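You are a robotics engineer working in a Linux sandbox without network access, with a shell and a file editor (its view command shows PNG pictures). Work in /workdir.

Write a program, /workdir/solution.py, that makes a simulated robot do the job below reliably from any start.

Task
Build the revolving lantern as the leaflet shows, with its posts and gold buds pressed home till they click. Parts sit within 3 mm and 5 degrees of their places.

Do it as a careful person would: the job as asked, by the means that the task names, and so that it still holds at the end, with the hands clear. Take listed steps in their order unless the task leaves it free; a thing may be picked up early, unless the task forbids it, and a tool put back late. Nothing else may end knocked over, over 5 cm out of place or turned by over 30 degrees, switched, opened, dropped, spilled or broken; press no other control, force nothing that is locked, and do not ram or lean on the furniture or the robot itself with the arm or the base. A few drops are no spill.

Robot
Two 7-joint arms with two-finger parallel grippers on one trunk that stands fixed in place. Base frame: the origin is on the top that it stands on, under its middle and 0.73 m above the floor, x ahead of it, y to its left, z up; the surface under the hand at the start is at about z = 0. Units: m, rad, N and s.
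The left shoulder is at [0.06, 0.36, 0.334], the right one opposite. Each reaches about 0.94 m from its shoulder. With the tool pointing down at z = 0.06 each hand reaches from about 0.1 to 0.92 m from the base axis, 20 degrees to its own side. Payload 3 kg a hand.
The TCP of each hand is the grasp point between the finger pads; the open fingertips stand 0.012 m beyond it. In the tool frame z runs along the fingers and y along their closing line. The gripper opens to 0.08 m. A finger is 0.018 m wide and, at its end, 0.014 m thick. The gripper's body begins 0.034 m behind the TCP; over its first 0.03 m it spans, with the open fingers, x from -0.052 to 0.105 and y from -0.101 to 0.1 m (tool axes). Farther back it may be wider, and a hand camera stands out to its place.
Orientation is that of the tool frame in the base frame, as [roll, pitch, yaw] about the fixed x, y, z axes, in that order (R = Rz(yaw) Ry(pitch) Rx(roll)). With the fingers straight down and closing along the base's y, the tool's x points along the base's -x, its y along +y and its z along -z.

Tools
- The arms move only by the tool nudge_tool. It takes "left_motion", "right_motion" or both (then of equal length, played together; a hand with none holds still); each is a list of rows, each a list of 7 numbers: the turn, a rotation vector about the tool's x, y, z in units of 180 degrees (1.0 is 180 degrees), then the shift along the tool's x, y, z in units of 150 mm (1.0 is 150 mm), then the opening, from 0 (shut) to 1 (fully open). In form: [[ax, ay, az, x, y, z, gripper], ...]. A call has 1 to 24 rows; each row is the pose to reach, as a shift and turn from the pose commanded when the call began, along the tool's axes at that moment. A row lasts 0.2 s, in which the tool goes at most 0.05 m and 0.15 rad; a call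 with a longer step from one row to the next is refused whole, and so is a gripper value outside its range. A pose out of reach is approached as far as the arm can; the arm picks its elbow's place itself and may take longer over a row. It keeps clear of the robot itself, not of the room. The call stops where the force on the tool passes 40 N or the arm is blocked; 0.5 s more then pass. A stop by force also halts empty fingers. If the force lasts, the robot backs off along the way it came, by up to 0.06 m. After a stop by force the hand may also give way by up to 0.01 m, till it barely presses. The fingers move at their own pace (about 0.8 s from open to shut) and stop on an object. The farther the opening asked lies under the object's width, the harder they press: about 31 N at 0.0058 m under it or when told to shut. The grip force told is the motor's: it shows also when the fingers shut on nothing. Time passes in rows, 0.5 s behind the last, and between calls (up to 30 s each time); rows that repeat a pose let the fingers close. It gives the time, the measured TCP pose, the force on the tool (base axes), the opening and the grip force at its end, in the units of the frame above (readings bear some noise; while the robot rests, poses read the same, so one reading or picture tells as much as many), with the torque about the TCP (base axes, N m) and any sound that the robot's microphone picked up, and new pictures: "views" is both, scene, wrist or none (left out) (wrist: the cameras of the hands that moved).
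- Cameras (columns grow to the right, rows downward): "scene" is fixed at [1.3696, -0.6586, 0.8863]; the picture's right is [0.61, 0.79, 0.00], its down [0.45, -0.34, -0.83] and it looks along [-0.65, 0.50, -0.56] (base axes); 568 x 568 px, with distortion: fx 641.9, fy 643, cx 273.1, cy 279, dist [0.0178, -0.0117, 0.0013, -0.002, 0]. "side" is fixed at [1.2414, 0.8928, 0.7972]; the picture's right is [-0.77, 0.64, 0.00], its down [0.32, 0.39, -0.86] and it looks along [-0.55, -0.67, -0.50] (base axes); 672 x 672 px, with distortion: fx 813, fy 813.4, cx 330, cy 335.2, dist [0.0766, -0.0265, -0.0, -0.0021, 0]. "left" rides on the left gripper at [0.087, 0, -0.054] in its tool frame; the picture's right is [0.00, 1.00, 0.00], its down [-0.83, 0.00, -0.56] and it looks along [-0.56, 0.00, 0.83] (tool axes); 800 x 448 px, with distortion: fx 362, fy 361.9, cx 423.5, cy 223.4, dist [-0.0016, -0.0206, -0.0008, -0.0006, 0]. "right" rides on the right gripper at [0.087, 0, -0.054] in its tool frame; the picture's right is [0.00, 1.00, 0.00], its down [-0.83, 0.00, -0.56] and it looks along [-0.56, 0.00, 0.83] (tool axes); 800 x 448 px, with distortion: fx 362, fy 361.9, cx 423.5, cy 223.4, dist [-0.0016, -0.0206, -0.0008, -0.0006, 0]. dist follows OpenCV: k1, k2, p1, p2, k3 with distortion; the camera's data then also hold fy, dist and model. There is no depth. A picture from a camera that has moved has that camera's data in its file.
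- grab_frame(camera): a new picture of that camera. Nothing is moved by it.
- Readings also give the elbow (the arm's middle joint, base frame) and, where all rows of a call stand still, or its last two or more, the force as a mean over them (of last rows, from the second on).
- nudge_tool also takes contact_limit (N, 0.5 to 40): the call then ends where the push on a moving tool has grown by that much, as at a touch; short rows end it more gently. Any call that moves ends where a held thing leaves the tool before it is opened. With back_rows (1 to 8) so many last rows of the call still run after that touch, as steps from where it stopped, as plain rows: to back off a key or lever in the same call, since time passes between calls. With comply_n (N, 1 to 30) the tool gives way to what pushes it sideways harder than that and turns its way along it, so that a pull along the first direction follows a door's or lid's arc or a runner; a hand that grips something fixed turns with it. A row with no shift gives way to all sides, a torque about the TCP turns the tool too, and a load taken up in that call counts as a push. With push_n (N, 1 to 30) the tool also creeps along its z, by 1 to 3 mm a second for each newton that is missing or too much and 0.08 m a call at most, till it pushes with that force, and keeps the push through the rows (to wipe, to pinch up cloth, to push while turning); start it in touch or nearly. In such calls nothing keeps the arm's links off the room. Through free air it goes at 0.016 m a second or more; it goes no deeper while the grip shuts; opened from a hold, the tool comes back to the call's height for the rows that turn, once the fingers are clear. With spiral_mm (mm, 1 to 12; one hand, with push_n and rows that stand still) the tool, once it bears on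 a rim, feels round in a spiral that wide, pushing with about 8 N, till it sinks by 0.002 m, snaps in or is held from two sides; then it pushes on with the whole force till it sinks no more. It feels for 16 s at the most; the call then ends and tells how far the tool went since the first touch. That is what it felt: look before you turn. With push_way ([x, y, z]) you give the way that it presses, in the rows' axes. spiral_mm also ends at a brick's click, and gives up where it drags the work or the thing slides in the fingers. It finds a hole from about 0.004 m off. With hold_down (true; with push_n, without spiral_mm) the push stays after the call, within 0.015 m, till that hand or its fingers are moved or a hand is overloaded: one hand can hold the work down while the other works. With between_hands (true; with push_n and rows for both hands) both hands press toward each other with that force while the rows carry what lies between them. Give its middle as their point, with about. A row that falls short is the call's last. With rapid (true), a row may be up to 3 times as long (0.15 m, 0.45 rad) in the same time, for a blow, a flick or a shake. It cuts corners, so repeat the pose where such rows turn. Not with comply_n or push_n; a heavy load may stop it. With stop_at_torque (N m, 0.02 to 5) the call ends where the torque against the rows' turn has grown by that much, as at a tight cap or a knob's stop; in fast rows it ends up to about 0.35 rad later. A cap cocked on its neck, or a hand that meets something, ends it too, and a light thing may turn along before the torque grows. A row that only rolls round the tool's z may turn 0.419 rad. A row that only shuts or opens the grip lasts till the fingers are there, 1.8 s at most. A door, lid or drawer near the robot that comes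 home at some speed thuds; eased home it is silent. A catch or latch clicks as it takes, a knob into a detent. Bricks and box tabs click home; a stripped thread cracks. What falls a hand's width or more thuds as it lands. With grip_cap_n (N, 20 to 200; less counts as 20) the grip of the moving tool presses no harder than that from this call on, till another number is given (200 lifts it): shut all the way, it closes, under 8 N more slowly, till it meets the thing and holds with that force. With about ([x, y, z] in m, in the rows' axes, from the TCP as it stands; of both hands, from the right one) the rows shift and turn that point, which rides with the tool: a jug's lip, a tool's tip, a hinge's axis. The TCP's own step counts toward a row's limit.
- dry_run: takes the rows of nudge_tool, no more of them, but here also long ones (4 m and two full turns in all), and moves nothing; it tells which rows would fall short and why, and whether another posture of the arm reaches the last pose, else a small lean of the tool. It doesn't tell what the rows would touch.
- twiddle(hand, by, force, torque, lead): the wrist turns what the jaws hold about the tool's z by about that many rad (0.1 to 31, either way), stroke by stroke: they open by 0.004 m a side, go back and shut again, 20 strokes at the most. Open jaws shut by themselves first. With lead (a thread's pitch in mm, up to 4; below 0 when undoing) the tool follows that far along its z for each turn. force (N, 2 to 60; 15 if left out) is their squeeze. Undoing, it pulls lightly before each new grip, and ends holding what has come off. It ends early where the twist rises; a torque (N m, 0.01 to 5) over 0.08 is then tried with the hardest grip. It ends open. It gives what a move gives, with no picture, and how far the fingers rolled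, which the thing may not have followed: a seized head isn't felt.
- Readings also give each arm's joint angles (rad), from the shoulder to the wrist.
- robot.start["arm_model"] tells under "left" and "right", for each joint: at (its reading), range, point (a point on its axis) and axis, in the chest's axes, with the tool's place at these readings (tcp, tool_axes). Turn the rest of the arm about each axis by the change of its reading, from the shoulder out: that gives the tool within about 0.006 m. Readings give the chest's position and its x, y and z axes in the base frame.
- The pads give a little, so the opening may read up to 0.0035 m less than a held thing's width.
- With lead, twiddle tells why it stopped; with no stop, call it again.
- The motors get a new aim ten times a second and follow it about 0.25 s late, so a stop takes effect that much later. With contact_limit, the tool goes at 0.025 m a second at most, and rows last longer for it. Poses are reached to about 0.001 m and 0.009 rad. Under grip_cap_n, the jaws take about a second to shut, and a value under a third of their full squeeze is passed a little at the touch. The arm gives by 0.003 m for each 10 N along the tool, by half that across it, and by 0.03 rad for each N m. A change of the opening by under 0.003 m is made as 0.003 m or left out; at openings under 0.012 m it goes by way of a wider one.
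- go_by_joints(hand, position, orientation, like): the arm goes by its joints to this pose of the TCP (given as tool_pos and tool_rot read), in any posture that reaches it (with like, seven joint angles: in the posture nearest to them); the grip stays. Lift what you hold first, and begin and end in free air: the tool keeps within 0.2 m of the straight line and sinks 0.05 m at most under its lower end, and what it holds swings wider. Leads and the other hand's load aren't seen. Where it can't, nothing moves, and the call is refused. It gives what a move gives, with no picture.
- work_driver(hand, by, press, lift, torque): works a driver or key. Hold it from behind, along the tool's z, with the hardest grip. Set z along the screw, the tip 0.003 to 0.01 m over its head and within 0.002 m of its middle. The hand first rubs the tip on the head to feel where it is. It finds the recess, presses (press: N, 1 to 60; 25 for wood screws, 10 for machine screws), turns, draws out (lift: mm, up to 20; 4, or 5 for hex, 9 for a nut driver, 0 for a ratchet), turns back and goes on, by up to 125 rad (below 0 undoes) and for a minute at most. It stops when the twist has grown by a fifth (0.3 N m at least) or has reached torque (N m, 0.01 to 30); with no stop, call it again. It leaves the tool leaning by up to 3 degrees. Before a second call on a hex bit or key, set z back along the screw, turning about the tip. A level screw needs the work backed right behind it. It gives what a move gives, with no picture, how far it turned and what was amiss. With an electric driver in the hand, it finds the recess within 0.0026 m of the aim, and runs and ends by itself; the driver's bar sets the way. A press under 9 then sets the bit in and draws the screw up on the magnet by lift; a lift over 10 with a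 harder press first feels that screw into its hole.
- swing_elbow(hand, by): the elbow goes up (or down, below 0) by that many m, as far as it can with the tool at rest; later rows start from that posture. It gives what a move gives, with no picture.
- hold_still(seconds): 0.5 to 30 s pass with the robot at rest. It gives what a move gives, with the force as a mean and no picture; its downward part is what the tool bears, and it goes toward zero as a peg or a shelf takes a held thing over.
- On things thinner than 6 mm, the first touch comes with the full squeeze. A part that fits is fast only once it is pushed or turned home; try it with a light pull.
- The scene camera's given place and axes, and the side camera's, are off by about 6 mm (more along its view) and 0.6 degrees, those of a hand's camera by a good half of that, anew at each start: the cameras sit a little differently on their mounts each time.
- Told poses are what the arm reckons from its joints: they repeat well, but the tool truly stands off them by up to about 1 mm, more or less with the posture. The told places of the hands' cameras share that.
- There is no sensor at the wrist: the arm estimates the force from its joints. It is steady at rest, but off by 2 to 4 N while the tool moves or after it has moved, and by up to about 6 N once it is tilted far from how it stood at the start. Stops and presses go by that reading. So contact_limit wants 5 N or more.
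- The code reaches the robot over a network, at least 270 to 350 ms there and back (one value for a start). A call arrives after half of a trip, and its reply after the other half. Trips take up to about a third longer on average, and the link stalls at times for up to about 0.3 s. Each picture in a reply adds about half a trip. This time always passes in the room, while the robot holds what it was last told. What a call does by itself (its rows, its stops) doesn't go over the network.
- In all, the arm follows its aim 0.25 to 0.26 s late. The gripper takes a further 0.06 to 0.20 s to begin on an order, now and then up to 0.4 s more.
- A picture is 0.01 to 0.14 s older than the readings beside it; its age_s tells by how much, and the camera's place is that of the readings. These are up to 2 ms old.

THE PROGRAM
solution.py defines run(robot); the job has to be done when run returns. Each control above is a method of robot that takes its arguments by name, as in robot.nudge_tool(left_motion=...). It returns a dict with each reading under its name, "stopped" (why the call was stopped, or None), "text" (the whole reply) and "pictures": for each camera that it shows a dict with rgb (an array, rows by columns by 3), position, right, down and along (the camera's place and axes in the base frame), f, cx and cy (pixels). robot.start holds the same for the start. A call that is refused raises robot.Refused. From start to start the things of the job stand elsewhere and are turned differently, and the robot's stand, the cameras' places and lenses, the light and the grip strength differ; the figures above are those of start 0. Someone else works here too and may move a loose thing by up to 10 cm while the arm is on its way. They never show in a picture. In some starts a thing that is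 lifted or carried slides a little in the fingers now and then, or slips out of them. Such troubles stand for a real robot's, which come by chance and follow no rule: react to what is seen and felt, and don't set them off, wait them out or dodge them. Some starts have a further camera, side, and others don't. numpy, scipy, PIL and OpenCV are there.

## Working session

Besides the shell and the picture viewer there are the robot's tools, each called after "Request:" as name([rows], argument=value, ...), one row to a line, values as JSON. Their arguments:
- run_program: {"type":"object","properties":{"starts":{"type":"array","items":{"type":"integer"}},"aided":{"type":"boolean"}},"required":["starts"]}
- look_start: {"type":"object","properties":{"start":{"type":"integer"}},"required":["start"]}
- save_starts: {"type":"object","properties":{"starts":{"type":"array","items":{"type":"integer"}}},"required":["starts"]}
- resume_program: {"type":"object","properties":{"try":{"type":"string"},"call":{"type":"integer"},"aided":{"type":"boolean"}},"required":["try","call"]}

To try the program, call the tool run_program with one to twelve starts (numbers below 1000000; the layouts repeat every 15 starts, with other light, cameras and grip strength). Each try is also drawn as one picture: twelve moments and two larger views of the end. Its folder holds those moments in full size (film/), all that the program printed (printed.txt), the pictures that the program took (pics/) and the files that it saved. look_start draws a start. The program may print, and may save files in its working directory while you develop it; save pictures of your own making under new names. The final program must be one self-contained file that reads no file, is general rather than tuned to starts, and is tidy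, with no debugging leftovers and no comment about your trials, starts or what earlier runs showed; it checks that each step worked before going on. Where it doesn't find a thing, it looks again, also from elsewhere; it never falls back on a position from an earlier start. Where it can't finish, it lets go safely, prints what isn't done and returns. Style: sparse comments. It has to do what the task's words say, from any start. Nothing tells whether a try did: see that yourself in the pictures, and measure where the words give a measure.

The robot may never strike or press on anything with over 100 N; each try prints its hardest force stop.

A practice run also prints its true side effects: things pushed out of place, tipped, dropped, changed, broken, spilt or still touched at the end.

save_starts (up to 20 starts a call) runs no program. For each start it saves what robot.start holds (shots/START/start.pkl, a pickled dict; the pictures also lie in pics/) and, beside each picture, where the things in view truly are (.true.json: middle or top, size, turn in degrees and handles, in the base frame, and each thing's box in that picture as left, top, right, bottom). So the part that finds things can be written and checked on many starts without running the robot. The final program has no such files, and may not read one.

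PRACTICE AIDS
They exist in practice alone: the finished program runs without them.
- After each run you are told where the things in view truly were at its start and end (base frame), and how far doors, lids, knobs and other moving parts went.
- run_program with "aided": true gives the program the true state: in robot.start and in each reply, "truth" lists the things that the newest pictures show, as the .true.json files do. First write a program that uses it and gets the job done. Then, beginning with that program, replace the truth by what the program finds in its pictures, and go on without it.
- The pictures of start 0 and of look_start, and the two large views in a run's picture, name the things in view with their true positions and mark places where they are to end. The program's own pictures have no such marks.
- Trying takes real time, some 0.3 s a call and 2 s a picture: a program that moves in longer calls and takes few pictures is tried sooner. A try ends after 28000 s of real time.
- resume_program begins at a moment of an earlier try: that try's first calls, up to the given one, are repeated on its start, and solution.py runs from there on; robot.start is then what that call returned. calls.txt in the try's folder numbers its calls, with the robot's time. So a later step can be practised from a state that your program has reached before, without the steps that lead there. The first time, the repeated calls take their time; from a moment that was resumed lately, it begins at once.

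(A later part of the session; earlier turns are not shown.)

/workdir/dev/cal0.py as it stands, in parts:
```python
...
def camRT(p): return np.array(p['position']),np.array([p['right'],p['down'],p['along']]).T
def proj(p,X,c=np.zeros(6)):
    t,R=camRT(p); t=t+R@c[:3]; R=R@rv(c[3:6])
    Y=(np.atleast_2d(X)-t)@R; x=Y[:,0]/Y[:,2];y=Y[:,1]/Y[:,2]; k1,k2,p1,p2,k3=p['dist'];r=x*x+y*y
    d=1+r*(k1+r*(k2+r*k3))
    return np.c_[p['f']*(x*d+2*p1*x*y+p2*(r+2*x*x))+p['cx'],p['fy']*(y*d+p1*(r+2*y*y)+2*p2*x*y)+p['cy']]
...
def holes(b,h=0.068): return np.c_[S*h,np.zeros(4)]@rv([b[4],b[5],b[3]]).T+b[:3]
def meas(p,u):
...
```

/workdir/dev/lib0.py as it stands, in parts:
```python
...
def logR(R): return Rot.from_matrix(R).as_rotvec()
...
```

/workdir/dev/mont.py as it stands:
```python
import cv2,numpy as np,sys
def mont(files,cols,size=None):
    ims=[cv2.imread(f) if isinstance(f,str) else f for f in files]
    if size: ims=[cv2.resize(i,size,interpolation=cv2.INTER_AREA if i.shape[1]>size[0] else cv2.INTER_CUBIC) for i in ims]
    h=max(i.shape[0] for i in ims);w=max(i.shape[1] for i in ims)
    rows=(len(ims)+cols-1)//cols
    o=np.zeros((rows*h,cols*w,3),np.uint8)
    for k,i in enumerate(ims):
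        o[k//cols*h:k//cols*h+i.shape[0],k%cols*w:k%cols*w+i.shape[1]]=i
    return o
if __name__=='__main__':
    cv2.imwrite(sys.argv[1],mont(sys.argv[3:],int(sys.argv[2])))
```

View /workdir/dev/a.png

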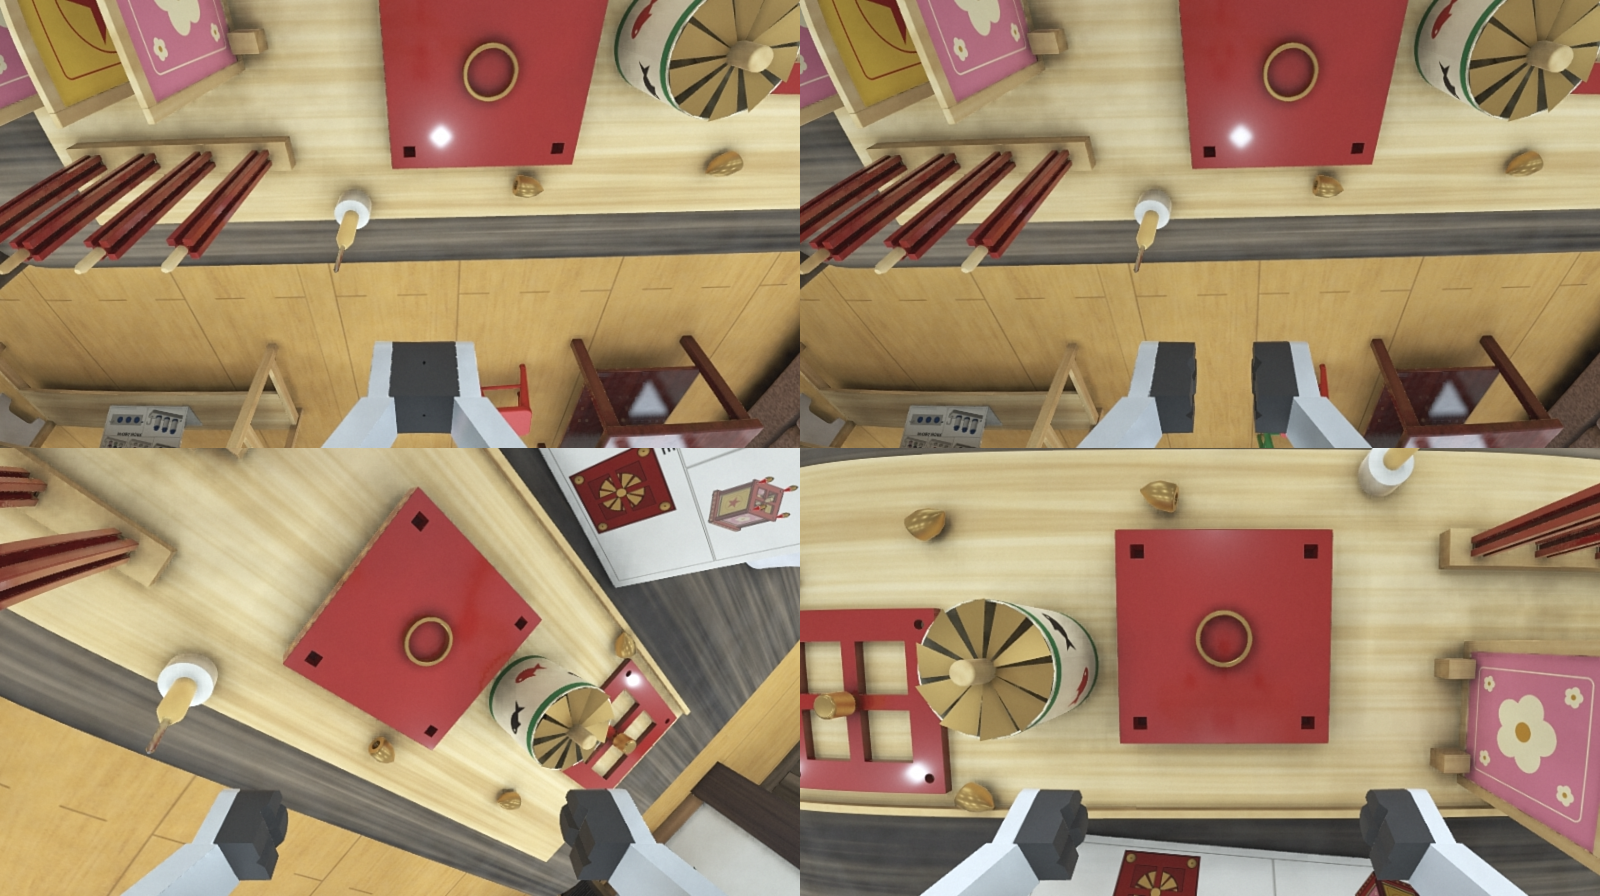

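```bash
cd /workdir; cat > dev/cal1.py <<'E'
from cal0 import *
M=np.array([[0,-0.8267,-0.5627],[1,0,0],[0,-0.5627,0.8267]]);M=Rot.from_matrix(M).as_matrix()
for s in 'rl':
    P=[pickle.load(open(f,'rb')) for f in sorted(glob.glob('runs/005_start1/cal_%s*.pkl'%s))]
    b0=np.array([.475,.055,.036,0,0,0]); obs=[]
    for i,p in enumerate(P):
        t,R=camRT(p); tp,tR=p['tool']
        print(((tR.T@(t-tp))*1000).round(1),np.degrees(logR(tR.T@R@M.T)).round(2),' world',((t-tp-tR@[.087,0,-.0535])*1000).round(1),np.degrees(logR(R@M.T@tR.T)).round(2))
        for k,u in enumerate(proj(p,holes(b0))):
            m=meas(p,u)
            if m is not None: obs.append((i,k,m))
        p['position']=tp+tR@[.087,0,-.0535]; p['right'],p['down'],p['along']=(tR@M).T
    def res(x):
        return np.concatenate([proj(P[i],holes(x[6:12],x[12])[k],x[:6])[0]-m for i,k,m in obs])
    o=least_squares(res,np.r_[np.zeros(6),b0,0.068],loss='soft_l1',f_scale=0.5,x_scale=1e-3)
    print(s,len(obs),'cam',o.x[:3]*1000,np.degrees(o.x[3:6]),'base',o.x[6:9]*1000,np.degrees(o.x[9:12]),o.x[12], res(o.x).std())
E
python3 dev/cal1.py
```

```text
[ 87.5  -1.1 -53.3] [ 0.02  0.01 -0.09]  world [-0.5 -1.1 -0.2] [-0.02  0.01  0.09]
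[ 87.3  -1.3 -52.5] [ 0.06 -0.1  -0.  ]  world [-0.7 -1.3 -0.8] [-0.06 -0.1   0.03]
[ 87.7  -0.2 -53.1] [-0.01  0.02 -0.  ]  world [-0.5 -0.6 -0.3] [-0.    0.02  0.01]
[ 88.1   0.6 -53.1] [-0.01  0.04  0.02]  world [-0.6 -1.1 -0.4] [-0.04  0.01 -0.02]
[ 87.6   0.8 -52.7] [ 0.03 -0.   -0.03]  world [-0.6 -1.  -0.5] [-0.   -0.01  0.04]
[ 86.3   1.3 -53.7] [-0.02  0.07 -0.03]  world [-1.4 -0.4 -0.3] [-0.07 -0.04  0.  ]
[ 85.7   1.2 -52.9] [ 0.08  0.04 -0.  ]  world [-1.3 -1.2 -0.6] [ 0.08 -0.04  0.  ]
[ 85.5   1.1 -53.2] [ 0.01 -0.08 -0.09]  world [-1.2 -1.1 -1. ] [-0.03  0.08  0.08]
[ 87.    0.8 -52.5] [ 0.06  0.04 -0.11]  world [-1.  -0.6 -0.6] [ 0.01 -0.02  0.13]
[ 86.8  -1.3 -52.6] [ 0.07 -0.04 -0.15]  world [-0.4 -1.5 -0.4] [-0.03  0.02  0.17]
[ 87.4  -0.8 -52.8] [ 0.07  0.05 -0.05]  world [-0.5 -0.8 -0.6] [-0.06  0.06  0.06]
r 44 cam [-0.9104 -2.6842 -2.0789] [-0.2872  0.2086 -0.257 ] base [475.0873  55.0199  39.9459] [ 0.2009  0.0423 -0.0838] 0.06844898201965494 0.29007471312851396
[ 86.9   0.7 -53.3] [ 0.03 -0.01  0.03]  world [ 0.1  0.7 -0.2] [-0.03 -0.01 -0.03]
[ 86.9   0.5 -53. ] [ 0.01 -0.02  0.09]  world [-0.1  0.5 -0.5] [-0.04 -0.02 -0.08]
[ 86.9  -0.  -53. ] [ 0.01  0.05 -0.13]  world [-0.1 -0.2 -0.5] [0.07 0.06 0.11]
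[ 87.2  -0.7 -53.5] [-0.    0.05 -0.08]  world [-0.7  0.2  0. ] [ 0.05 -0.    0.08]
[ 87.   -0.6 -52.7] [ 0.05 -0.09 -0.03]  world [-0.4  0.4 -0.8] [-0.09  0.04  0.04]
[ 86.2  -0.6 -53.3] [ 0.07  0.07 -0.09]  world [-0.8 -0.2 -0.5] [0.06 0.01 0.11]
[ 86.   -0.5 -53.3] [-0.07  0.11 -0.06]  world [-1.   0.5 -0.2] [-0.07 -0.11  0.06]
[ 86.3   0.  -53.2] [ 0.07  0.   -0.01]  world [-0.5 -0.  -0.6] [ 0.06 -0.    0.05]
[ 86.4  -0.2 -53.2] [-0.03  0.03 -0.02]  world [-0.5 -0.4 -0.3] [ 0.03 -0.04  0.  ]
[ 86.7   0.2 -53.3] [-0.01 -0.06  0.09]  world [ 0.1  0.4 -0.2] [ 0.01 -0.03 -0.11]
[ 87.4  -0.  -53.1] [-0.01  0.02 -0.05]  world [-0.5 -0.  -0.3] [0.02 0.02 0.04]
l 44 cam [-3.2089 -1.8586  9.9175] [0.1751 0.2428 0.1553] base [475.0355  55.0123  40.0281] [ 0.1303 -0.0163 -0.119 ] 0.06810726368506559 0.1963867288434124
```

```bash
cd /workdir
cat > dev/lib1.py <<'E'
import numpy as np, cv2, pickle, time
from scipy.spatial.transform import Rotation as Rot
np.set_printoptions(precision=4,suppress=True,linewidth=200)
def rv(v): return Rot.from_rotvec(np.asarray(v,float)).as_matrix()
def logR(R): return Rot.from_matrix(R).as_rotvec()
DOWN=np.diag([-1.,1,-1])
def ori(yaw=0,pitch=0,roll=0):
    return rv([0,0,np.radians(yaw)])@rv([0,np.radians(pitch),0])@rv([np.radians(roll),0,0])@DOWN
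class H:
    def __init__(s,robot,side):
        s.r=robot; s.side=side; s.st=robot.start; s.g=1 if robot.start[side+'_grip_force']<5 and robot.start[side+'_opening']>.075 else 0; s.cmd=s.pose()
    def pose(s):
        return np.array(s.st[s.side+'_tool_pos']),Rot.from_euler('xyz',s.st[s.side+'_tool_rot']).as_matrix()
    def get(s,k): return s.st[s.side+'_'+k]
    def move(s,p=None,R=None,g=None,step=0.04,astep=0.14,extra=0,**kw):
        p0,R0=s.cmd
        p=p0 if p is None else np.array(p,float); R=R0 if R is None else R
        if g is not None: s.g=g
        d=R0.T@(p-p0); w=logR(R0.T@R)
        n=max(1,int(np.ceil(max(np.linalg.norm(d)/step,np.linalg.norm(w)/astep))))
        if n+extra>24:
            s.move(p0+(p-p0)/2,R0@rv(w/2),step=step,astep=astep,**kw)
            return s.move(p,R,step=step,astep=astep,extra=extra,**kw)
        rows=[list(w*k/n/np.pi)+list(d*k/n/0.15)+[s.g] for k in list(range(1,n+1))+[n]*extra]
        s.st=s.r.nudge_tool(**{s.side+'_motion':[[float(x) for x in r] for r in rows]},**kw)
        s.cmd=(p,R)
        if s.st['stopped'] or 'push_n' in kw or 'comply_n' in kw: s.cmd=s.pose()
        return s.st
    def jump(s,p,R,like=None):
        kw={} if like is None else dict(like=[float(x) for x in like])
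        s.st=s.r.go_by_joints(hand=s.side,position=[float(x) for x in p],orientation=[float(x) for x in Rot.from_matrix(R).as_euler('xyz')],**kw); s.cmd=(np.array(p,float),R)
    def rel(s,d,**kw):
        return s.move(s.cmd[0]+np.array(d),**kw)
    def show(s,tag=''):
        p,R=s.pose()
        ex=[l for l in s.st['text'].split('\n') if not l.startswith(('clock','left_','right_','chest','left joints','right joints'))]
        print(tag,s.side[0],'t',s.st['clock'],(p*1000).round(1),'err',((p-s.cmd[0])*1000).round(1),np.degrees(logR(R@s.cmd[1].T)).round(2),'F',s.get('wrist_force'),'M',s.get('moment'),'op',s.get('opening'),s.get('grip_force'),*ex)
    def truth(s,name,near=None):
        o=s.r.grab_frame(camera='side')
        for t in o.get('truth',[]) if not isinstance(o.get('truth'),dict) else o['truth'].get('things',[]):
            if name in t['name'] and (near is None or np.linalg.norm(np.array(t['centre'][:2])-near[:2])<.04): print('   T',t['name'],t['centre'],t['yaw'],t['tilt'],t['foot_top_z'])
    def pic(s,name):
        o=s.r.grab_frame(camera=s.side)
        pic=o['pictures'][s.side]; pic['tool']=s.pose(); pic['truth']=o.get('truth')
        pickle.dump(pic,open(name+'.pkl','wb'))
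        cv2.imwrite(name+'.png',pic['rgb'][:,:,::-1])
        return pic
E
cat > dev/e4.py <<'E'
def run(robot):
    L=H(robot,'left');R=H(robot,'right')
    print(str(robot.start['truth'])[:200])
    L.jump([0.45,0.5,0.38],ori(0)); L.show('jump')
    for k,(sx,sy,off) in enumerate([(-1,1,(0,0)),(1,1,(0.001,0)),(-1,-1,(0.0015,0.0015)),(1,-1,(-0.003,0))]):
        y=-0.155-0.055*k
        R.move([0.55,y,0.26],ori(0),g=0.5);R.show('above')
        R.move([0.55,y,0.161]);R.show('at')
        R.move(g=0,extra=1);R.show('shut')
        R.rel([0,0,0.04],step=0.01);R.show('lift')
        if k==0: R.pic('held0')
        R.rel([0,0,0.18]);R.show('up')
        h=np.array([0.475+0.068*sx+off[0],0.055+0.068*sy+off[1]])
        R.move([*h,0.38]);R.show('over')
        R.move([*h,0.04+0.147+0.005]);R.show('low')
        R.st=robot.hold_still(seconds=0.5);R.show('still')
        R.pic('held_low%d'%k)
        if k==0:
            L.move([0.42,0.33,0.3],ori(-90,0));L.move([0.407,0.25,0.15],ori(-90,-25));L.pic('side0');L.move([0.42,0.33,0.3],ori(-90,0));L.move([0.45,0.5,0.38],ori(0))
        R.rel([0,0,-0.012],contact_limit=6,step=0.002);R.show('touch')
        R.truth('post',h)
        R.move(push_n=28,spiral_mm=5,extra=3);R.show('spiral')
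        R.move(push_n=28,extra=5);R.show('push')
        R.truth('post',h)
        R.move(g=0.5,extra=1);R.show('open')
        R.rel([0,0,0.09]);R.show('clear')
        R.truth('post',h)
    R.truth('base')
E
cat dev/lib1.py dev/e4.py > solution.py
```

```text
(no output)
```

Request:
run_program(starts=[1], aided=true)

```text
start 1: the program ran to its end; ended at 177 s after 76 calls; force stops 3, the hardest at 80 N; side effects: none; picture: runs/006_start1/film.png
truly, at the start (base frame, m): pivot lamp middle [0.613, -0.076, 0.068], turned -132.0 degrees; fish drum middle [0.454, 0.211, 0.065], turned -170.0 degrees; yellow screen middle [0.41, -0.317, 0.086], turned -180.0 degrees; yellow screen middle [0.41, -0.207, 0.086], turned -180.0 degrees; pink screen middle [0.41, -0.262, 0.086], turned -180.0 degrees; pink screen middle [0.41, -0.152, 0.086], turned -180.0 degrees; lantern top frame middle [0.42, 0.385, 0.029], turned 90.0 degrees; lantern post middle [0.55, -0.32, 0.102], turned 90.0 degrees; lantern post middle [0.55, -0.265, 0.102], turned 90.0 degrees; lantern post middle [0.55, -0.21, 0.102], turned 90.0 degrees; lantern post middle [0.55, -0.155, 0.102], turned 90.0 degrees; gold bud middle [0.529, 0.452, 0.023], turned -40.0 degrees; gold bud middle [0.593, 0.109, 0.023], turned 167.0 degrees; gold bud middle [0.334, 0.272, 0.023], turned 153.0 degrees; gold bud middle [0.574, 0.301, 0.023], turned 29.0 degrees; lantern base middle [0.475, 0.055, 0.03], turned 90.0 degrees
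truly, at the end (base frame, m): pivot lamp middle [0.613, -0.076, 0.068], turned -132.0 degrees; fish drum middle [0.454, 0.211, 0.065], turned -170.0 degrees; yellow screen middle [0.41, -0.317, 0.086], turned -180.0 degrees; yellow screen middle [0.41, -0.207, 0.086], turned -180.0 degrees; pink screen middle [0.41, -0.262, 0.086], turned -180.0 degrees; pink screen middle [0.41, -0.152, 0.086], turned -180.0 degrees; lantern top frame middle [0.42, 0.385, 0.029], turned 90.0 degrees; lantern post middle [0.624, 0.091, 0.02], turned -40.0 degrees; lantern post middle [0.408, -0.008, 0.114], turned 90.0 degrees; lantern post middle [0.544, 0.128, 0.114], turned 90.0 degrees; lantern post middle [0.408, 0.128, 0.114], turned 90.0 degrees; gold bud middle [0.529, 0.452, 0.023], turned -40.0 degrees; gold bud middle [0.593, 0.109, 0.023], turned 167.0 degrees; gold bud middle [0.334, 0.272, 0.023], turned 153.0 degrees; gold bud middle [0.574, 0.301, 0.023], turned 29.0 degrees; lantern base middle [0.476, 0.06, 0.03], turned 90.0 degrees
[0. 0. 0.] [0. 0. 0.] F [-3.0, -1.7, -0.7] M [0.0, -0.13, -0.02] op 0.0399 0.2 stops so far: 3, the hardest at 80 N stopped in row 3 (right hand): the force on the tool passed its limit at 80 N (the readings are from after the stop); the commanded pose is now the measured one
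shut r t 138.8 [ 551.  -319.   156.3] err [ 0.  -0.1  0.2] [0. 0. 0.] F [-3.4, -1.1, -1.9] M [-0.07, -0.12, -0.05] op 0.0161 28.3 stops so far: 3, the hardest at 80 N
lift r t 140.6 [ 550.6 -320.   196.1] err [-0.4 -1.1  0. ] [0. 0. 0.] F [-0.2, -0.4, -0.9] M [-0.05, 0.16, 0.07] op 0.0161 27.7 stops so far: 3, the hardest at 80 N
up r t 142.3 [ 550.6 -319.5  376.5] err [-0.4 -0.6  0.4] [-0.   -0.   -0.13] F [-0.8, 0.0, -0.7] M [-0.14, 0.0, -0.02] op 0.0161 27.5 stops so far: 3, the hardest at 80 N
over r t 145.5 [539.9 -14.3 379.9] err [-0.1 -1.3 -0.1] [0. 0. 0.] F [-0.9, -1.2, -0.4] M [0.08, -0.13, 0.06] op 0.0161 28.3 stops so far: 3, the hardest at 80 N
low r t 147.3 [540.6 -14.4 192. ] err [ 0.6 -1.4  0. ] [ 0.   -0.11 -0.  ] F [-0.8, -0.4, -0.8] M [0.07, 0.02, 0.11] op 0.0161 28.2 stops so far: 3, the hardest at 80 N
still r t 148.5 [540.6 -14.6 192. ] err [ 0.6 -1.6  0. ] [0. 0. 0.] F [-0.4, -0.7, -1.1] M [0.11, 0.08, 0.1] op 0.0161 27.5 stops so far: 3, the hardest at 80 N
touch r t 151.4 [541.  -15.2 182.1] err [0. 0. 0.] [0. 0. 0.] F [-1.3, 0.0, 1.0] M [-0.01, -0.07, -0.05] op 0.0161 27.9 stops so far: 3, the hardest at 80 N stopped in row 7 (right hand): the force on the tool changed by as much as was asked; the commanded pose now lies on the row's line, as far along as the tool got
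   T lantern post [0.539, -0.015, 0.128] 90.0 0 [0.04, 0.216]
spiral r t 169.2 [544.   -9.8 181.9] err [0. 0. 0.] [0. 0. 0.] F [-4.1, -2.0, 9.3] M [-0.39, 0.33, 0.04] op 0.0161 28.5 the right tool went since the first touch: [0.0029, 0.0045, -0.0001] stops so far: 3, the hardest at 80 N
push r t 171.2 [545.8  -9.1 181.9] err [0. 0. 0.] [0. 0. 0.] F [-6.2, -1.8, 26.5] M [-0.84, 0.54, 0.05] op 0.0161 28.0 stops so far: 3, the hardest at 80 N
   T lantern post [0.543, -0.01, 0.128] 90.0 2 [0.04, 0.216]
open r t 174.7 [545.6  -7.6 181.9] err [-0.2  1.5  0. ] [ 0.63 -0.57 -0.  ] F [-2.4, -0.5, 0.0] M [-0.05, -0.29, 0.08] op 0.0399 0.1 stops so far: 3, the hardest at 80 N
clear r t 176.1 [542.9 -10.4 258.6] err [ -2.9  -1.3 -13.3] [ 0.63 -0.57 -0.  ] F [-1.2, 1.4, -0.4] M [-0.23, -0.07, 0.05] op 0.0399 0.1 stops so far: 3, the hardest at 80 N
   T lantern base [0.476, 0.06, 0.03] 90.0 0 [0.012, 0.048]
```

```bash
cd /workdir; cat runs/006*/printed.txt
```

```text
[{'name': 'pivot lamp', 'centre': [0.613, -0.076, 0.068], 'size': [0.036, 0.036, 0.112], 'yaw': -132.0, 'tilt': 0, 'foot_top_z': [0.012, 0.124]}, {'name': 'fish drum', 'centre': [0.454, 0.211, 0.065],
jump l t 1.7 [449.9 500.2 380. ] err [-0.1  0.2  0. ] [0.02 0.11 0.03] F [0.8, -1.0, 0.0] M [0.25, 0.06, -0.04] op 0.0801 0.0
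above r t 3.1 [ 549.6 -154.8  259.5] err [-0.4  0.2 -0.5] [-0.09  0.11 -0.15] F [-1.7, -0.7, 0.8] M [-0.06, -0.27, 0.0] op 0.0399 0.1
at r t 4.4 [ 550.2 -154.7  160.7] err [ 0.2  0.3 -0.3] [ 0.02 -0.   -0.15] F [-1.8, -1.2, -0.6] M [-0.13, -0.29, 0.16] op 0.0399 0.0
shut r t 6.0 [ 550.1 -154.8  161. ] err [0.1 0.2 0. ] [ 0.02 -0.   -0.15] F [-2.0, -1.2, -0.6] M [-0.12, -0.29, 0.14] op 0.0161 27.9
lift r t 7.8 [ 549.7 -155.   201.2] err [-0.3  0.   0.2] [ 0.02 -0.   -0.15] F [-0.5, 0.0, -2.1] M [-0.05, 0.04, 0.12] op 0.0161 27.8
up r t 10.1 [ 550.1 -155.   381.3] err [0.1 0.  0.3] [ 0.02  0.11 -0.15] F [-2.4, -0.8, -0.5] M [0.01, -0.3, 0.08] op 0.0161 27.9
over r t 13.2 [407.6 122.7 379.6] err [ 0.6 -0.3 -0.4] [ 0.02 -0.   -0.15] F [-1.3, -1.0, -1.0] M [-0.06, -0.05, 0.04] op 0.0161 28.3
low r t 15.0 [407.6 122.4 192.1] err [ 0.6 -0.6  0.1] [ 0.02 -0.   -0.03] F [-1.3, -1.5, -0.5] M [0.03, -0.17, 0.17] op 0.0161 27.9
still r t 16.2 [407.4 122.3 191.9] err [ 0.4 -0.7 -0.1] [ 0.02 -0.   -0.15] F [-2.6, 0.7, 1.1] M [-0.19, -0.22, 0.06] op 0.0161 28.1
touch r t 29.6 [407.6 122.9 180.1] err [ 0.6 -0.1  0.1] [ 0.02 -0.   -0.15] F [-1.6, -0.9, 1.0] M [0.07, -0.08, 0.23] op 0.0161 28.4
   T lantern post [0.407, 0.123, 0.121] 90.0 0 [0.033, 0.209]
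spiral r t 42.7 [406.  123.2 172.2] err [0. 0. 0.] [0. 0. 0.] F [-2.0, 0.2, 1.0] M [-0.07, -0.06, 0.07] op 0.0161 28.0 the right tool went since the first touch: [-0.0016, 0.0001, -0.0019] heard: snap stopped in row 4 (right hand): it sank and bears again, or is held from two sides; the commanded pose is now the measured one
push r t 44.7 [406.5 124.8 171.9] err [0. 0. 0.] [0. 0. 0.] F [-5.6, -5.4, 28.7] M [-0.12, -0.1, 0.11] op 0.0161 28.4
   T lantern post [0.406, 0.124, 0.114] 90.0 1 [0.026, 0.202]
open r t 47.8 [406.8 125.6 171.7] err [ 0.3  0.8 -0.2] [-0.24  0.4  -0.17] F [-2.5, -0.4, 0.3] M [-0.03, -0.14, 0.05] op 0.0399 0.2
clear r t 49.1 [406.  124.3 248.6] err [ -0.5  -0.5 -13.3] [-0.18  0.29 -0.11] F [-2.0, -1.0, -0.5] M [-0.03, -0.2, -0.01] op 0.0399 0.0
   T lantern post [0.406, 0.125, 0.114] 90.0 0 [0.026, 0.202]
above r t 52.4 [ 548.4 -211.4  246.7] err [ -1.6  -1.4 -13.3] [ 0.04  0.52 -0.32] F [-1.5, 0.0, -0.1] M [-0.04, -0.01, 0.07] op 0.0399 0.1
at r t 54.0 [ 549.  -211.4  155.8] err [0. 0. 0.] [0. 0. 0.] F [-1.4, 0.5, 4.9] M [-0.06, -0.11, 0.24] op 0.0399 0.0 stops so far: 1, the hardest at 59 N stopped in row 3 (right hand): the force on the tool passed its limit at 59 N (the readings are from after the stop); the commanded pose is now the measured one
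shut r t 55.6 [ 549.  -211.4  156. ] err [0.  0.  0.2] [ 0.13 -0.   -0.  ] F [-1.3, 0.3, 2.2] M [-0.03, -0.09, 0.21] op 0.0161 28.2 stops so far: 1, the hardest at 59 N
lift r t 57.4 [ 548.9 -211.6  195.5] err [-0.1 -0.2 -0.3] [0. 0. 0.] F [-1.1, -1.1, 0.8] M [-0.05, -0.08, -0.1] op 0.0161 28.2 stops so far: 1, the hardest at 59 N
up r t 59.1 [ 548.9 -211.8  376. ] err [-0.1 -0.4  0.2] [ 0.    0.11 -0.  ] F [-0.4, -1.5, -1.9] M [0.06, 0.06, 0.08] op 0.0161 27.9 stops so far: 1, the hardest at 59 N
over r t 61.7 [544.5 123.4 380.2] err [0.5 0.4 0.2] [0. 0. 0.] F [-0.4, -1.0, 0.1] M [0.06, -0.04, 0.03] op 0.0161 28.2 stops so far: 1, the hardest at 59 N
low r t 63.5 [544.3 122.8 191.4] err [ 0.3 -0.2 -0.6] [0. 0. 0.] F [-1.6, -2.2, 2.0] M [0.1, -0.07, 0.08] op 0.0161 27.9 stops so far: 1, the hardest at 59 N
still r t 64.8 [544.2 122.7 191.7] err [ 0.2 -0.3 -0.3] [0. 0. 0.] F [-1.6, -2.3, 2.0] M [0.1, -0.08, 0.06] op 0.0161 28.4 stops so far: 1, the hardest at 59 N
touch r t 67.5 [544.5 123.2 182.3] err [0.5 0.2 2.3] [ 0.    0.11 -0.  ] F [-1.0, -1.1, 5.0] M [-0.11, 0.07, 0.02] op 0.0161 27.7 stops so far: 1, the hardest at 59 N
   T lantern post [0.546, 0.123, 0.128] 90.0 0 [0.04, 0.216]
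spiral r t 80.5 [542.1 127.8 168.1] err [0. 0. 0.] [0. 0. 0.] F [-2.0, -0.8, 0.5] M [0.14, -0.26, 0.16] op 0.0161 28.5 the right tool went since the first touch: [-0.0025, 0.0048, -0.014] heard: snap stops so far: 1, the hardest at 59 N stopped in row 4 (right hand): it sank and bears again, or is held from two sides; the commanded pose is now the measured one
push r t 82.5 [542.6 129.2 168.1] err [0. 0. 0.] [0. 0. 0.] F [-6.7, -5.4, 27.5] M [-0.39, 0.13, 0.08] op 0.0161 28.2 stops so far: 1, the hardest at 59 N
   T lantern post [0.544, 0.128, 0.114] 90.0 1 [0.026, 0.202]
open r t 85.2 [542.5 128.7 168. ] err [-0.1 -0.5 -0.1] [ 0.51 -0.17  0.  ] F [-1.1, 0.0, 0.3] M [-0.14, 0.04, 0.02] op 0.0399 0.1 stops so far: 1, the hardest at 59 N
clear r t 86.6 [542.3 127.5 242.7] err [ -0.3  -1.7 -15.4] [0.12 0.11 0.  ] F [-1.5, 0.2, 1.4] M [-0.04, -0.22, 0.17] op 0.0399 0.0 stops so far: 1, the hardest at 59 N
   T lantern post [0.544, 0.127, 0.114] 90.0 0 [0.026, 0.202]
above r t 89.9 [ 549.6 -266.5  244.2] err [ -0.4  -1.5 -15.8] [-0.03 -0.    0.03] F [-1.5, 0.2, -0.4] M [-0.15, -0.12, 0.08] op 0.0399 0.0 stops so far: 1, the hardest at 59 N
at r t 91.5 [ 550.  -265.9  156.3] err [0. 0. 0.] [0. 0. 0.] F [-2.6, 0.0, -0.2] M [-0.1, -0.25, 0.06] op 0.0399 0.1 stops so far: 2, the hardest at 71 N stopped in row 3 (right hand): the force on the tool passed its limit at 71 N (the readings are from after the stop); the commanded pose is now the measured one
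shut r t 93.1 [ 551.  -265.8  156. ] err [ 1.   0.1 -0.3] [ 0.06  0.06 -0.01] F [-1.6, -0.6, -1.5] M [-0.05, -0.11, 0.04] op 0.0161 27.8 stops so far: 2, the hardest at 71 N
lift r t 94.9 [ 550.6 -266.2  195.7] err [ 0.6 -0.3 -0.6] [ 0.06  0.06 -0.01] F [-0.4, 1.0, -1.9] M [-0.29, 0.01, 0.15] op 0.0161 28.4 stops so far: 2, the hardest at 71 N
up r t 96.8 [ 550.9 -266.7  376.2] err [ 0.9 -0.8 -0.1] [ 0.06  0.06 -0.01] F [-0.6, -1.7, -0.2] M [0.19, -0.04, 0.02] op 0.0161 27.8 stops so far: 2, the hardest at 71 N
over r t 99.9 [409.9 -12.5 379.6] err [ 1.4 -1.  -0.4] [ 0.06  0.06 -0.01] F [-2.0, -1.4, 0.4] M [0.11, -0.13, 0.14] op 0.0161 27.9 stops so far: 2, the hardest at 71 N
low r t 101.9 [409.9 -12.5 191.5] err [ 1.4 -1.  -0.5] [ 0.06  0.06 -0.01] F [-0.5, -0.3, 0.5] M [-0.02, 0.08, 0.09] op 0.0161 28.0 stops so far: 2, the hardest at 71 N
still r t 103.2 [410.  -12.6 191.8] err [ 1.5 -1.1 -0.2] [ 0.06  0.06 -0.01] F [-0.4, -0.3, 0.5] M [-0.02, 0.09, 0.09] op 0.0161 27.7 stops so far: 2, the hardest at 71 N
touch r t 106.0 [410.4 -12.  182. ] err [0. 0. 0.] [0. 0. 0.] F [-1.0, 1.5, 0.2] M [-0.19, -0.24, 0.13] op 0.0161 28.4 stops so far: 2, the hardest at 71 N stopped in row 7 (right hand): the force on the tool changed by as much as was asked; the commanded pose now lies on the row's line, as far along as the tool got
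   T lantern post [0.408, -0.012, 0.128] 90.0 0 [0.04, 0.216]
spiral r t 123.6 [412.8  -7.5 178.4] err [0. 0. 0.] [0. 0. 0.] F [-3.7, 0.2, 0.8] M [-0.34, -0.25, 0.07] op 0.0161 28.0 the right tool went since the first touch: [0.0023, 0.0045, -0.0036] stops so far: 2, the hardest at 71 N
push r t 125.6 [412.8  -7.1 168.1] err [0. 0. 0.] [0. 0. 0.] F [-9.6, -6.9, 28.0] M [-0.47, 0.06, 0.18] op 0.0161 27.7 heard: snap stops so far: 2, the hardest at 71 N
   T lantern post [0.409, -0.008, 0.114] 90.0 1 [0.026, 0.202]
open r t 129.7 [410.2  -7.7 167.9] err [-2.6 -0.6 -0.2] [ 0.3   0.06 -0.13] F [-0.2, -1.0, -0.6] M [0.07, -0.01, 0.12] op 0.0399 0.1 stops so far: 2, the hardest at 71 N
clear r t 131.0 [412.1  -6.7 247.4] err [ -0.7   0.4 -10.7] [ 0.3   0.   -0.13] F [0.5, -0.2, -1.7] M [-0.05, 0.09, 0.07] op 0.0399 0.0 stops so far: 2, the hardest at 71 N
   T lantern post [0.408, -0.009, 0.114] 90.0 0 [0.026, 0.202]
above r t 134.8 [ 548.8 -319.2  248.4] err [ -1.2   0.8 -11.6] [-0.03 -0.    0.09] F [-1.1, 0.1, -0.3] M [-0.04, -0.09, 0.06] op 0.0399 0.1 stops so far: 2, the hardest at 71 N
at r t 136.4 [ 551.  -318.9  156.1] err [0. 0. 0.] [0. 0. 0.] F [-3.0, -1.7, -0.7] M [0.0, -0.13, -0.02] op 0.0399 0.2 stops so far: 3, the hardest at 80 N stopped in row 3 (right hand): the force on the tool passed its limit at 80 N (the readings are from after the stop); the commanded pose is now the measured one
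shut r t 138.8 [ 551.  -319.   156.3] err [ 0.  -0.1  0.2] [0. 0. 0.] F [-3.4, -1.1, -1.9] M [-0.07, -0.12, -0.05] op 0.0161 28.3 stops so far: 3, the hardest at 80 N
lift r t 140.6 [ 550.6 -320.   196.1] err [-0.4 -1.1  0. ] [0. 0. 0.] F [-0.2, -0.4, -0.9] M [-0.05, 0.16, 0.07] op 0.0161 27.7 stops so far: 3, the hardest at 80 N
up r t 142.3 [ 550.6 -319.5  376.5] err [-0.4 -0.6  0.4] [-0.   -0.   -0.13] F [-0.8, 0.0, -0.7] M [-0.14, 0.0, -0.02] op 0.0161 27.5 stops so far: 3, the hardest at 80 N
over r t 145.5 [539.9 -14.3 379.9] err [-0.1 -1.3 -0.1] [0. 0. 0.] F [-0.9, -1.2, -0.4] M [0.08, -0.13, 0.06] op 0.0161 28.3 stops so far: 3, the hardest at 80 N
low r t 147.3 [540.6 -14.4 192. ] err [ 0.6 -1.4  0. ] [ 0.   -0.11 -0.  ] F [-0.8, -0.4, -0.8] M [0.07, 0.02, 0.11] op 0.0161 28.2 stops so far: 3, the hardest at 80 N
still r t 148.5 [540.6 -14.6 192. ] err [ 0.6 -1.6  0. ] [0. 0. 0.] F [-0.4, -0.7, -1.1] M [0.11, 0.08, 0.1] op 0.0161 27.5 stops so far: 3, the hardest at 80 N
touch r t 151.4 [541.  -15.2 182.1] err [0. 0. 0.] [0. 0. 0.] F [-1.3, 0.0, 1.0] M [-0.01, -0.07, -0.05] op 0.0161 27.9 stops so far: 3, the hardest at 80 N stopped in row 7 (right hand): the force on the tool changed by as much as was asked; the commanded pose now lies on the row's line, as far along as the tool got
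   T lantern post [0.539, -0.015, 0.128] 90.0 0 [0.04, 0.216]
spiral r t 169.2 [544.   -9.8 181.9] err [0. 0. 0.] [0. 0. 0.] F [-4.1, -2.0, 9.3] M [-0.39, 0.33, 0.04] op 0.0161 28.5 the right tool went since the first touch: [0.0029, 0.0045, -0.0001] stops so far: 3, the hardest at 80 N
push r t 171.2 [545.8  -9.1 181.9] err [0. 0. 0.] [0. 0. 0.] F [-6.2, -1.8, 26.5] M [-0.84, 0.54, 0.05] op 0.0161 28.0 stops so far: 3, the hardest at 80 N
   T lantern post [0.543, -0.01, 0.128] 90.0 2 [0.04, 0.216]
open r t 174.7 [545.6  -7.6 181.9] err [-0.2  1.5  0. ] [ 0.63 -0.57 -0.  ] F [-2.4, -0.5, 0.0] M [-0.05, -0.29, 0.08] op 0.0399 0.1 stops so far: 3, the hardest at 80 N
clear r t 176.1 [542.9 -10.4 258.6] err [ -2.9  -1.3 -13.3] [ 0.63 -0.57 -0.  ] F [-1.2, 1.4, -0.4] M [-0.23, -0.07, 0.05] op 0.0399 0.1 stops so far: 3, the hardest at 80 N
   T lantern base [0.476, 0.06, 0.03] 90.0 0 [0.012, 0.048]
```

```bash
cd /workdir
d=runs/006_start1;python3 dev/mont.py dev/a.png 2 $d/{held0,held_low0,side0,held_low1}.png
```

```text
(no output)
```

View /workdir/dev/a.png

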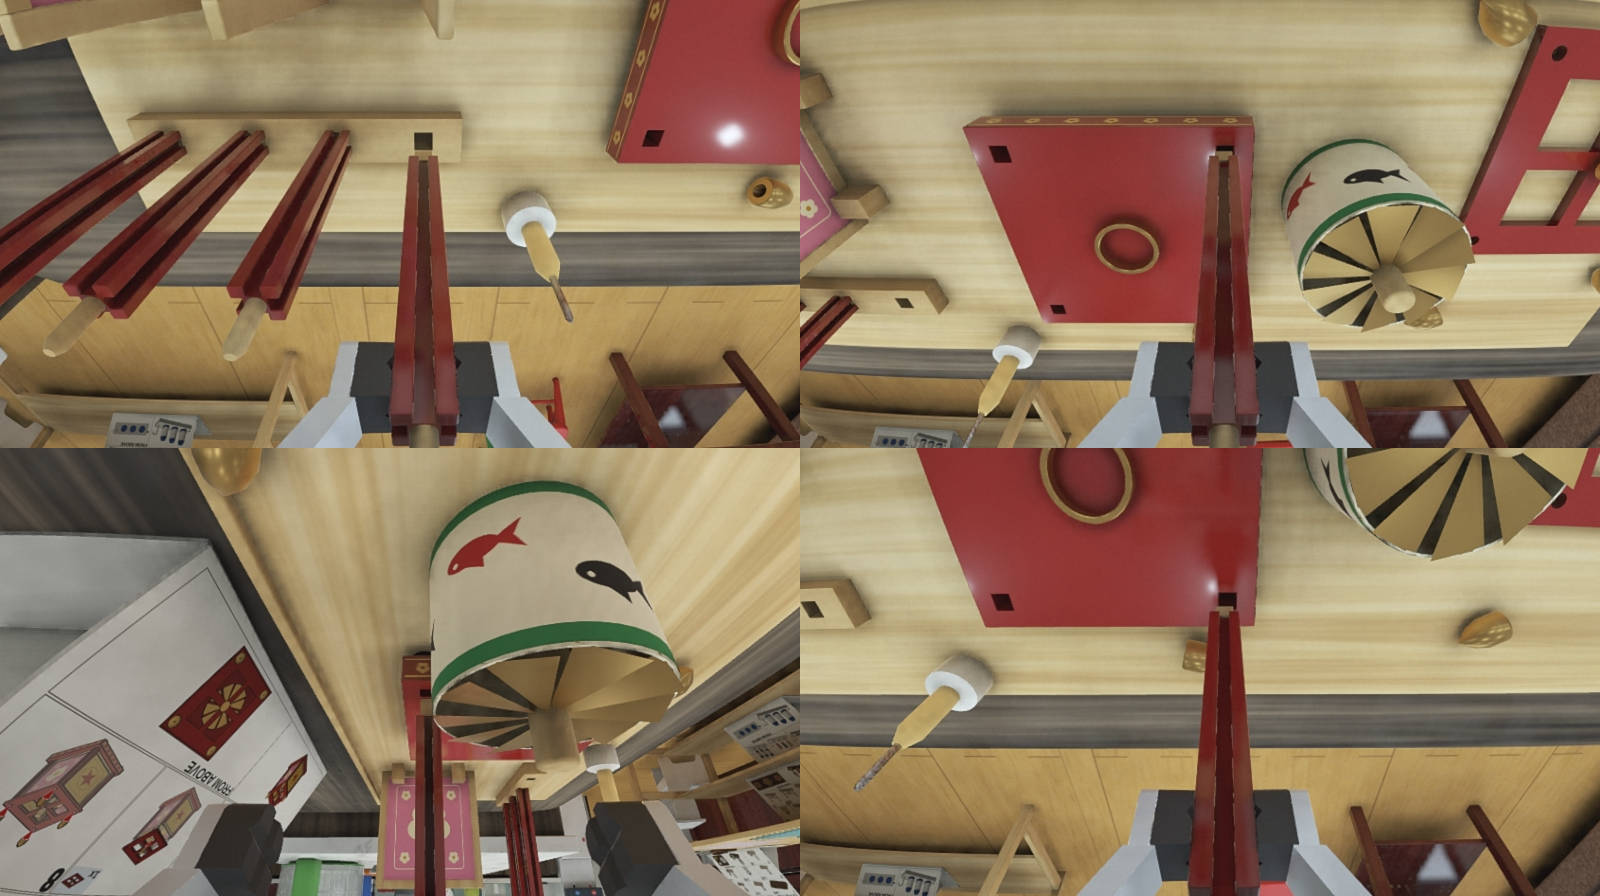

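```bash
cd /workdir; cat > dev/src/a_core.py <<'E'
"""Builds the revolving lantern: posts, lamp, drum, screens, top frame, buds."""
import itertools

import cv2
import numpy as np
from scipy import ndimage
from scipy.optimize import least_squares
from scipy.spatial.transform import Rotation

X, Y, Z = np.eye(3)
DEG = np.pi / 180
CORNERS = np.array([[-1, 1], [1, 1], [1, -1], [-1, -1]])


class Trouble(Exception):
    """A step did not work."""


# ---------------------------------------------------------------- geometry

def unit(v):
    v = np.asarray(v, float)
    return v / np.maximum(np.linalg.norm(v, axis=-1, keepdims=True), 1e-12)


def rot(v):
    return cv2.Rodrigues(np.asarray(v, float))[0]


def rotvec(R):
    return Rotation.from_matrix(R[:3, :3]).as_rotvec()


def pose(p=(0, 0, 0), R=None):
    T = np.eye(4)
    T[:3, 3] = p
    if R is not None:
        T[:3, :3] = R[:3, :3]
    return T


def spin(v):
    return pose(R=rot(v))


def upright(p, yaw=0.0):
    return pose(p, rot(Z * yaw))


def pointing(p, axis):
    """A pose at p whose z lies along axis."""
    axis = unit(axis)
    side = np.cross(Z, axis)
    return pose(p, rot(unit(side) * np.arctan2(np.linalg.norm(side), axis[2])))


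def inv(T):
    return pose(-T[:3, :3].T @ T[:3, 3], T[:3, :3].T)


def carry(T, points):
    return np.asarray(points, float) @ T[:3, :3].T + T[:3, 3]


def shifted(T, d):
    return pose(T[:3, 3] + d, T)


def at(T):
    return T[:3, 3]


def yaw_of(T):
    return np.arctan2(T[1, 0], T[0, 0])


def tilt_of(T):
    return np.arccos(np.clip(T[2, 2], -1, 1))


def gap(a, b):
    return np.linalg.norm(np.asarray(a)[:2] - np.asarray(b)[:2])


def wrap(angle, period=2 * np.pi):
    return (angle + period / 2) % period - period / 2


def hand_pose(p, yaw=0.0, pitch=0.0, roll=0.0):
    """Fingers down; at yaw 0 the camera is on the robot's side, and pitch raises it."""
    return pose(p, rot(Z * yaw) @ rot(Y * pitch) @ rot(X * roll) @ np.diag([-1.0, 1, -1]))
E
cat > dev/meas.py <<'E'
import sys,pickle,glob; sys.path.insert(0,'dev'); sys.path.insert(0,'dev/src')
from a_core import *
from mont import mont
np.set_printoptions(precision=4,suppress=True,linewidth=200)
M=Rotation.from_matrix(np.array([[0,-0.8267,-0.5627],[1,0,0],[0,-0.5627,0.8267]])).as_matrix()
MT={'r':pose([.087,0,-.0535],M)@pose(np.array([-0.9104,-2.6842,-2.0789])/1e3,rot(np.array([-0.2872,0.2086,-0.257])*DEG)),
    'l':pose([.087,0,-.0535],M)@pose(np.array([-3.2089,-1.8586,9.9175])/1e3,rot(np.array([0.1751,0.2428,0.1553])*DEG))}
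def load(f,s):
    p=pickle.load(open('runs/'+f+'.pkl','rb')); p['T']=pose(*p['tool'])@MT[s]; return p
def proj(p,P):
    Yc=carry(inv(p['T']),P); x=Yc[...,0]/Yc[...,2];y=Yc[...,1]/Yc[...,2]; k1,k2,p1,p2,k3=p['dist'];r=x*x+y*y
    d=1+r*(k1+r*(k2+r*k3))
    return np.stack([p['f']*(x*d+2*p1*x*y+p2*(r+2*x*x))+p['cx'],p['fy']*(y*d+p1*(r+2*y*y)+2*p2*x*y)+p['cy']],-1)
def rect(p,o,u,v,ur,vr,s=8,tick=5):
    a=np.arange(ur[0],ur[1],1/s);b=np.arange(vr[1],vr[0],-1/s)
    P=np.array(o)+(a[None,:,None]*np.array(u)+b[:,None,None]*np.array(v))/1000
    uv=proj(p,P).astype(np.float32); im=cv2.remap(p['rgb'][:,:,::-1].copy(),uv[...,0],uv[...,1],cv2.INTER_CUBIC)
    ov=im.copy()
    for t in range(int(np.ceil(ur[0]/tick))*tick,int(ur[1]),tick):
        x=int(round((t-ur[0])*s)); cv2.line(ov,(x,0),(x,im.shape[0]),(255,255,0),1)
        if t%(2*tick)==0: cv2.putText(im,str(t),(x-8,12),0,0.4,(255,0,0),1);cv2.putText(ov,str(t),(x-8,12),0,0.4,(255,0,0),1)
    for t in range(int(np.ceil(vr[0]/tick))*tick,int(vr[1]),tick):
        y=int(round((vr[1]-t)*s)); cv2.line(ov,(0,y),(im.shape[1],y),(255,255,0),1)
        if t%(2*tick)==0: cv2.putText(im,str(t),(0,y+4),0,0.4,(255,0,0),1);cv2.putText(ov,str(t),(0,y+4),0,0.4,(255,0,0),1)
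    return cv2.addWeighted(im,.75,ov,.25,0)
def side(p,o,axis,ur,vr,s=8):
    w=unit(np.cross(axis,at(p['T'])-o)); return rect(p,o,w,axis,ur,vr,s)
def hcat(ims):
    h=max(i.shape[0] for i in ims); return np.hstack([np.pad(i,((0,h-i.shape[0]),(0,4),(0,0))) for i in ims])
def vcat(ims):
    w=max(i.shape[1] for i in ims); return np.vstack([np.pad(i,((0,4),(0,w-i.shape[1]),(0,0))) for i in ims])
E
cat > dev/m1.py <<'E'
from meas import *
d='004_start1/'
a=rect(load(d+'base1','r'),[.543,-.013,.04],X,Y,(-20,22),(-22,20),10)
b=rect(load(d+'base0','r'),[.475,.055,.048],X,Y,(-26,26),(-26,26),8)
c=rect(load(d+'post0','r'),[.55,-.265,.168],X,Y,(-14,14),(-14,14),15)
e=rect(load(d+'frame0','l'),[.42,.385,.020],X,Y,(-90,20),(-90,20),5)
f=rect(load(d+'frame0','l'),[.42,.385,.046],X,Y,(-15,15),(-15,15),10)
g=rect(load(d+'scr0','r'),[.41,-.150,.016],-X,Z,(-70,70),(-5,145),4)
cv2.imwrite('dev/a.png',vcat([hcat([a,b,c]),hcat([e,f,g])]))
E
python3 dev/m1.py
```

```text
(no output)
```

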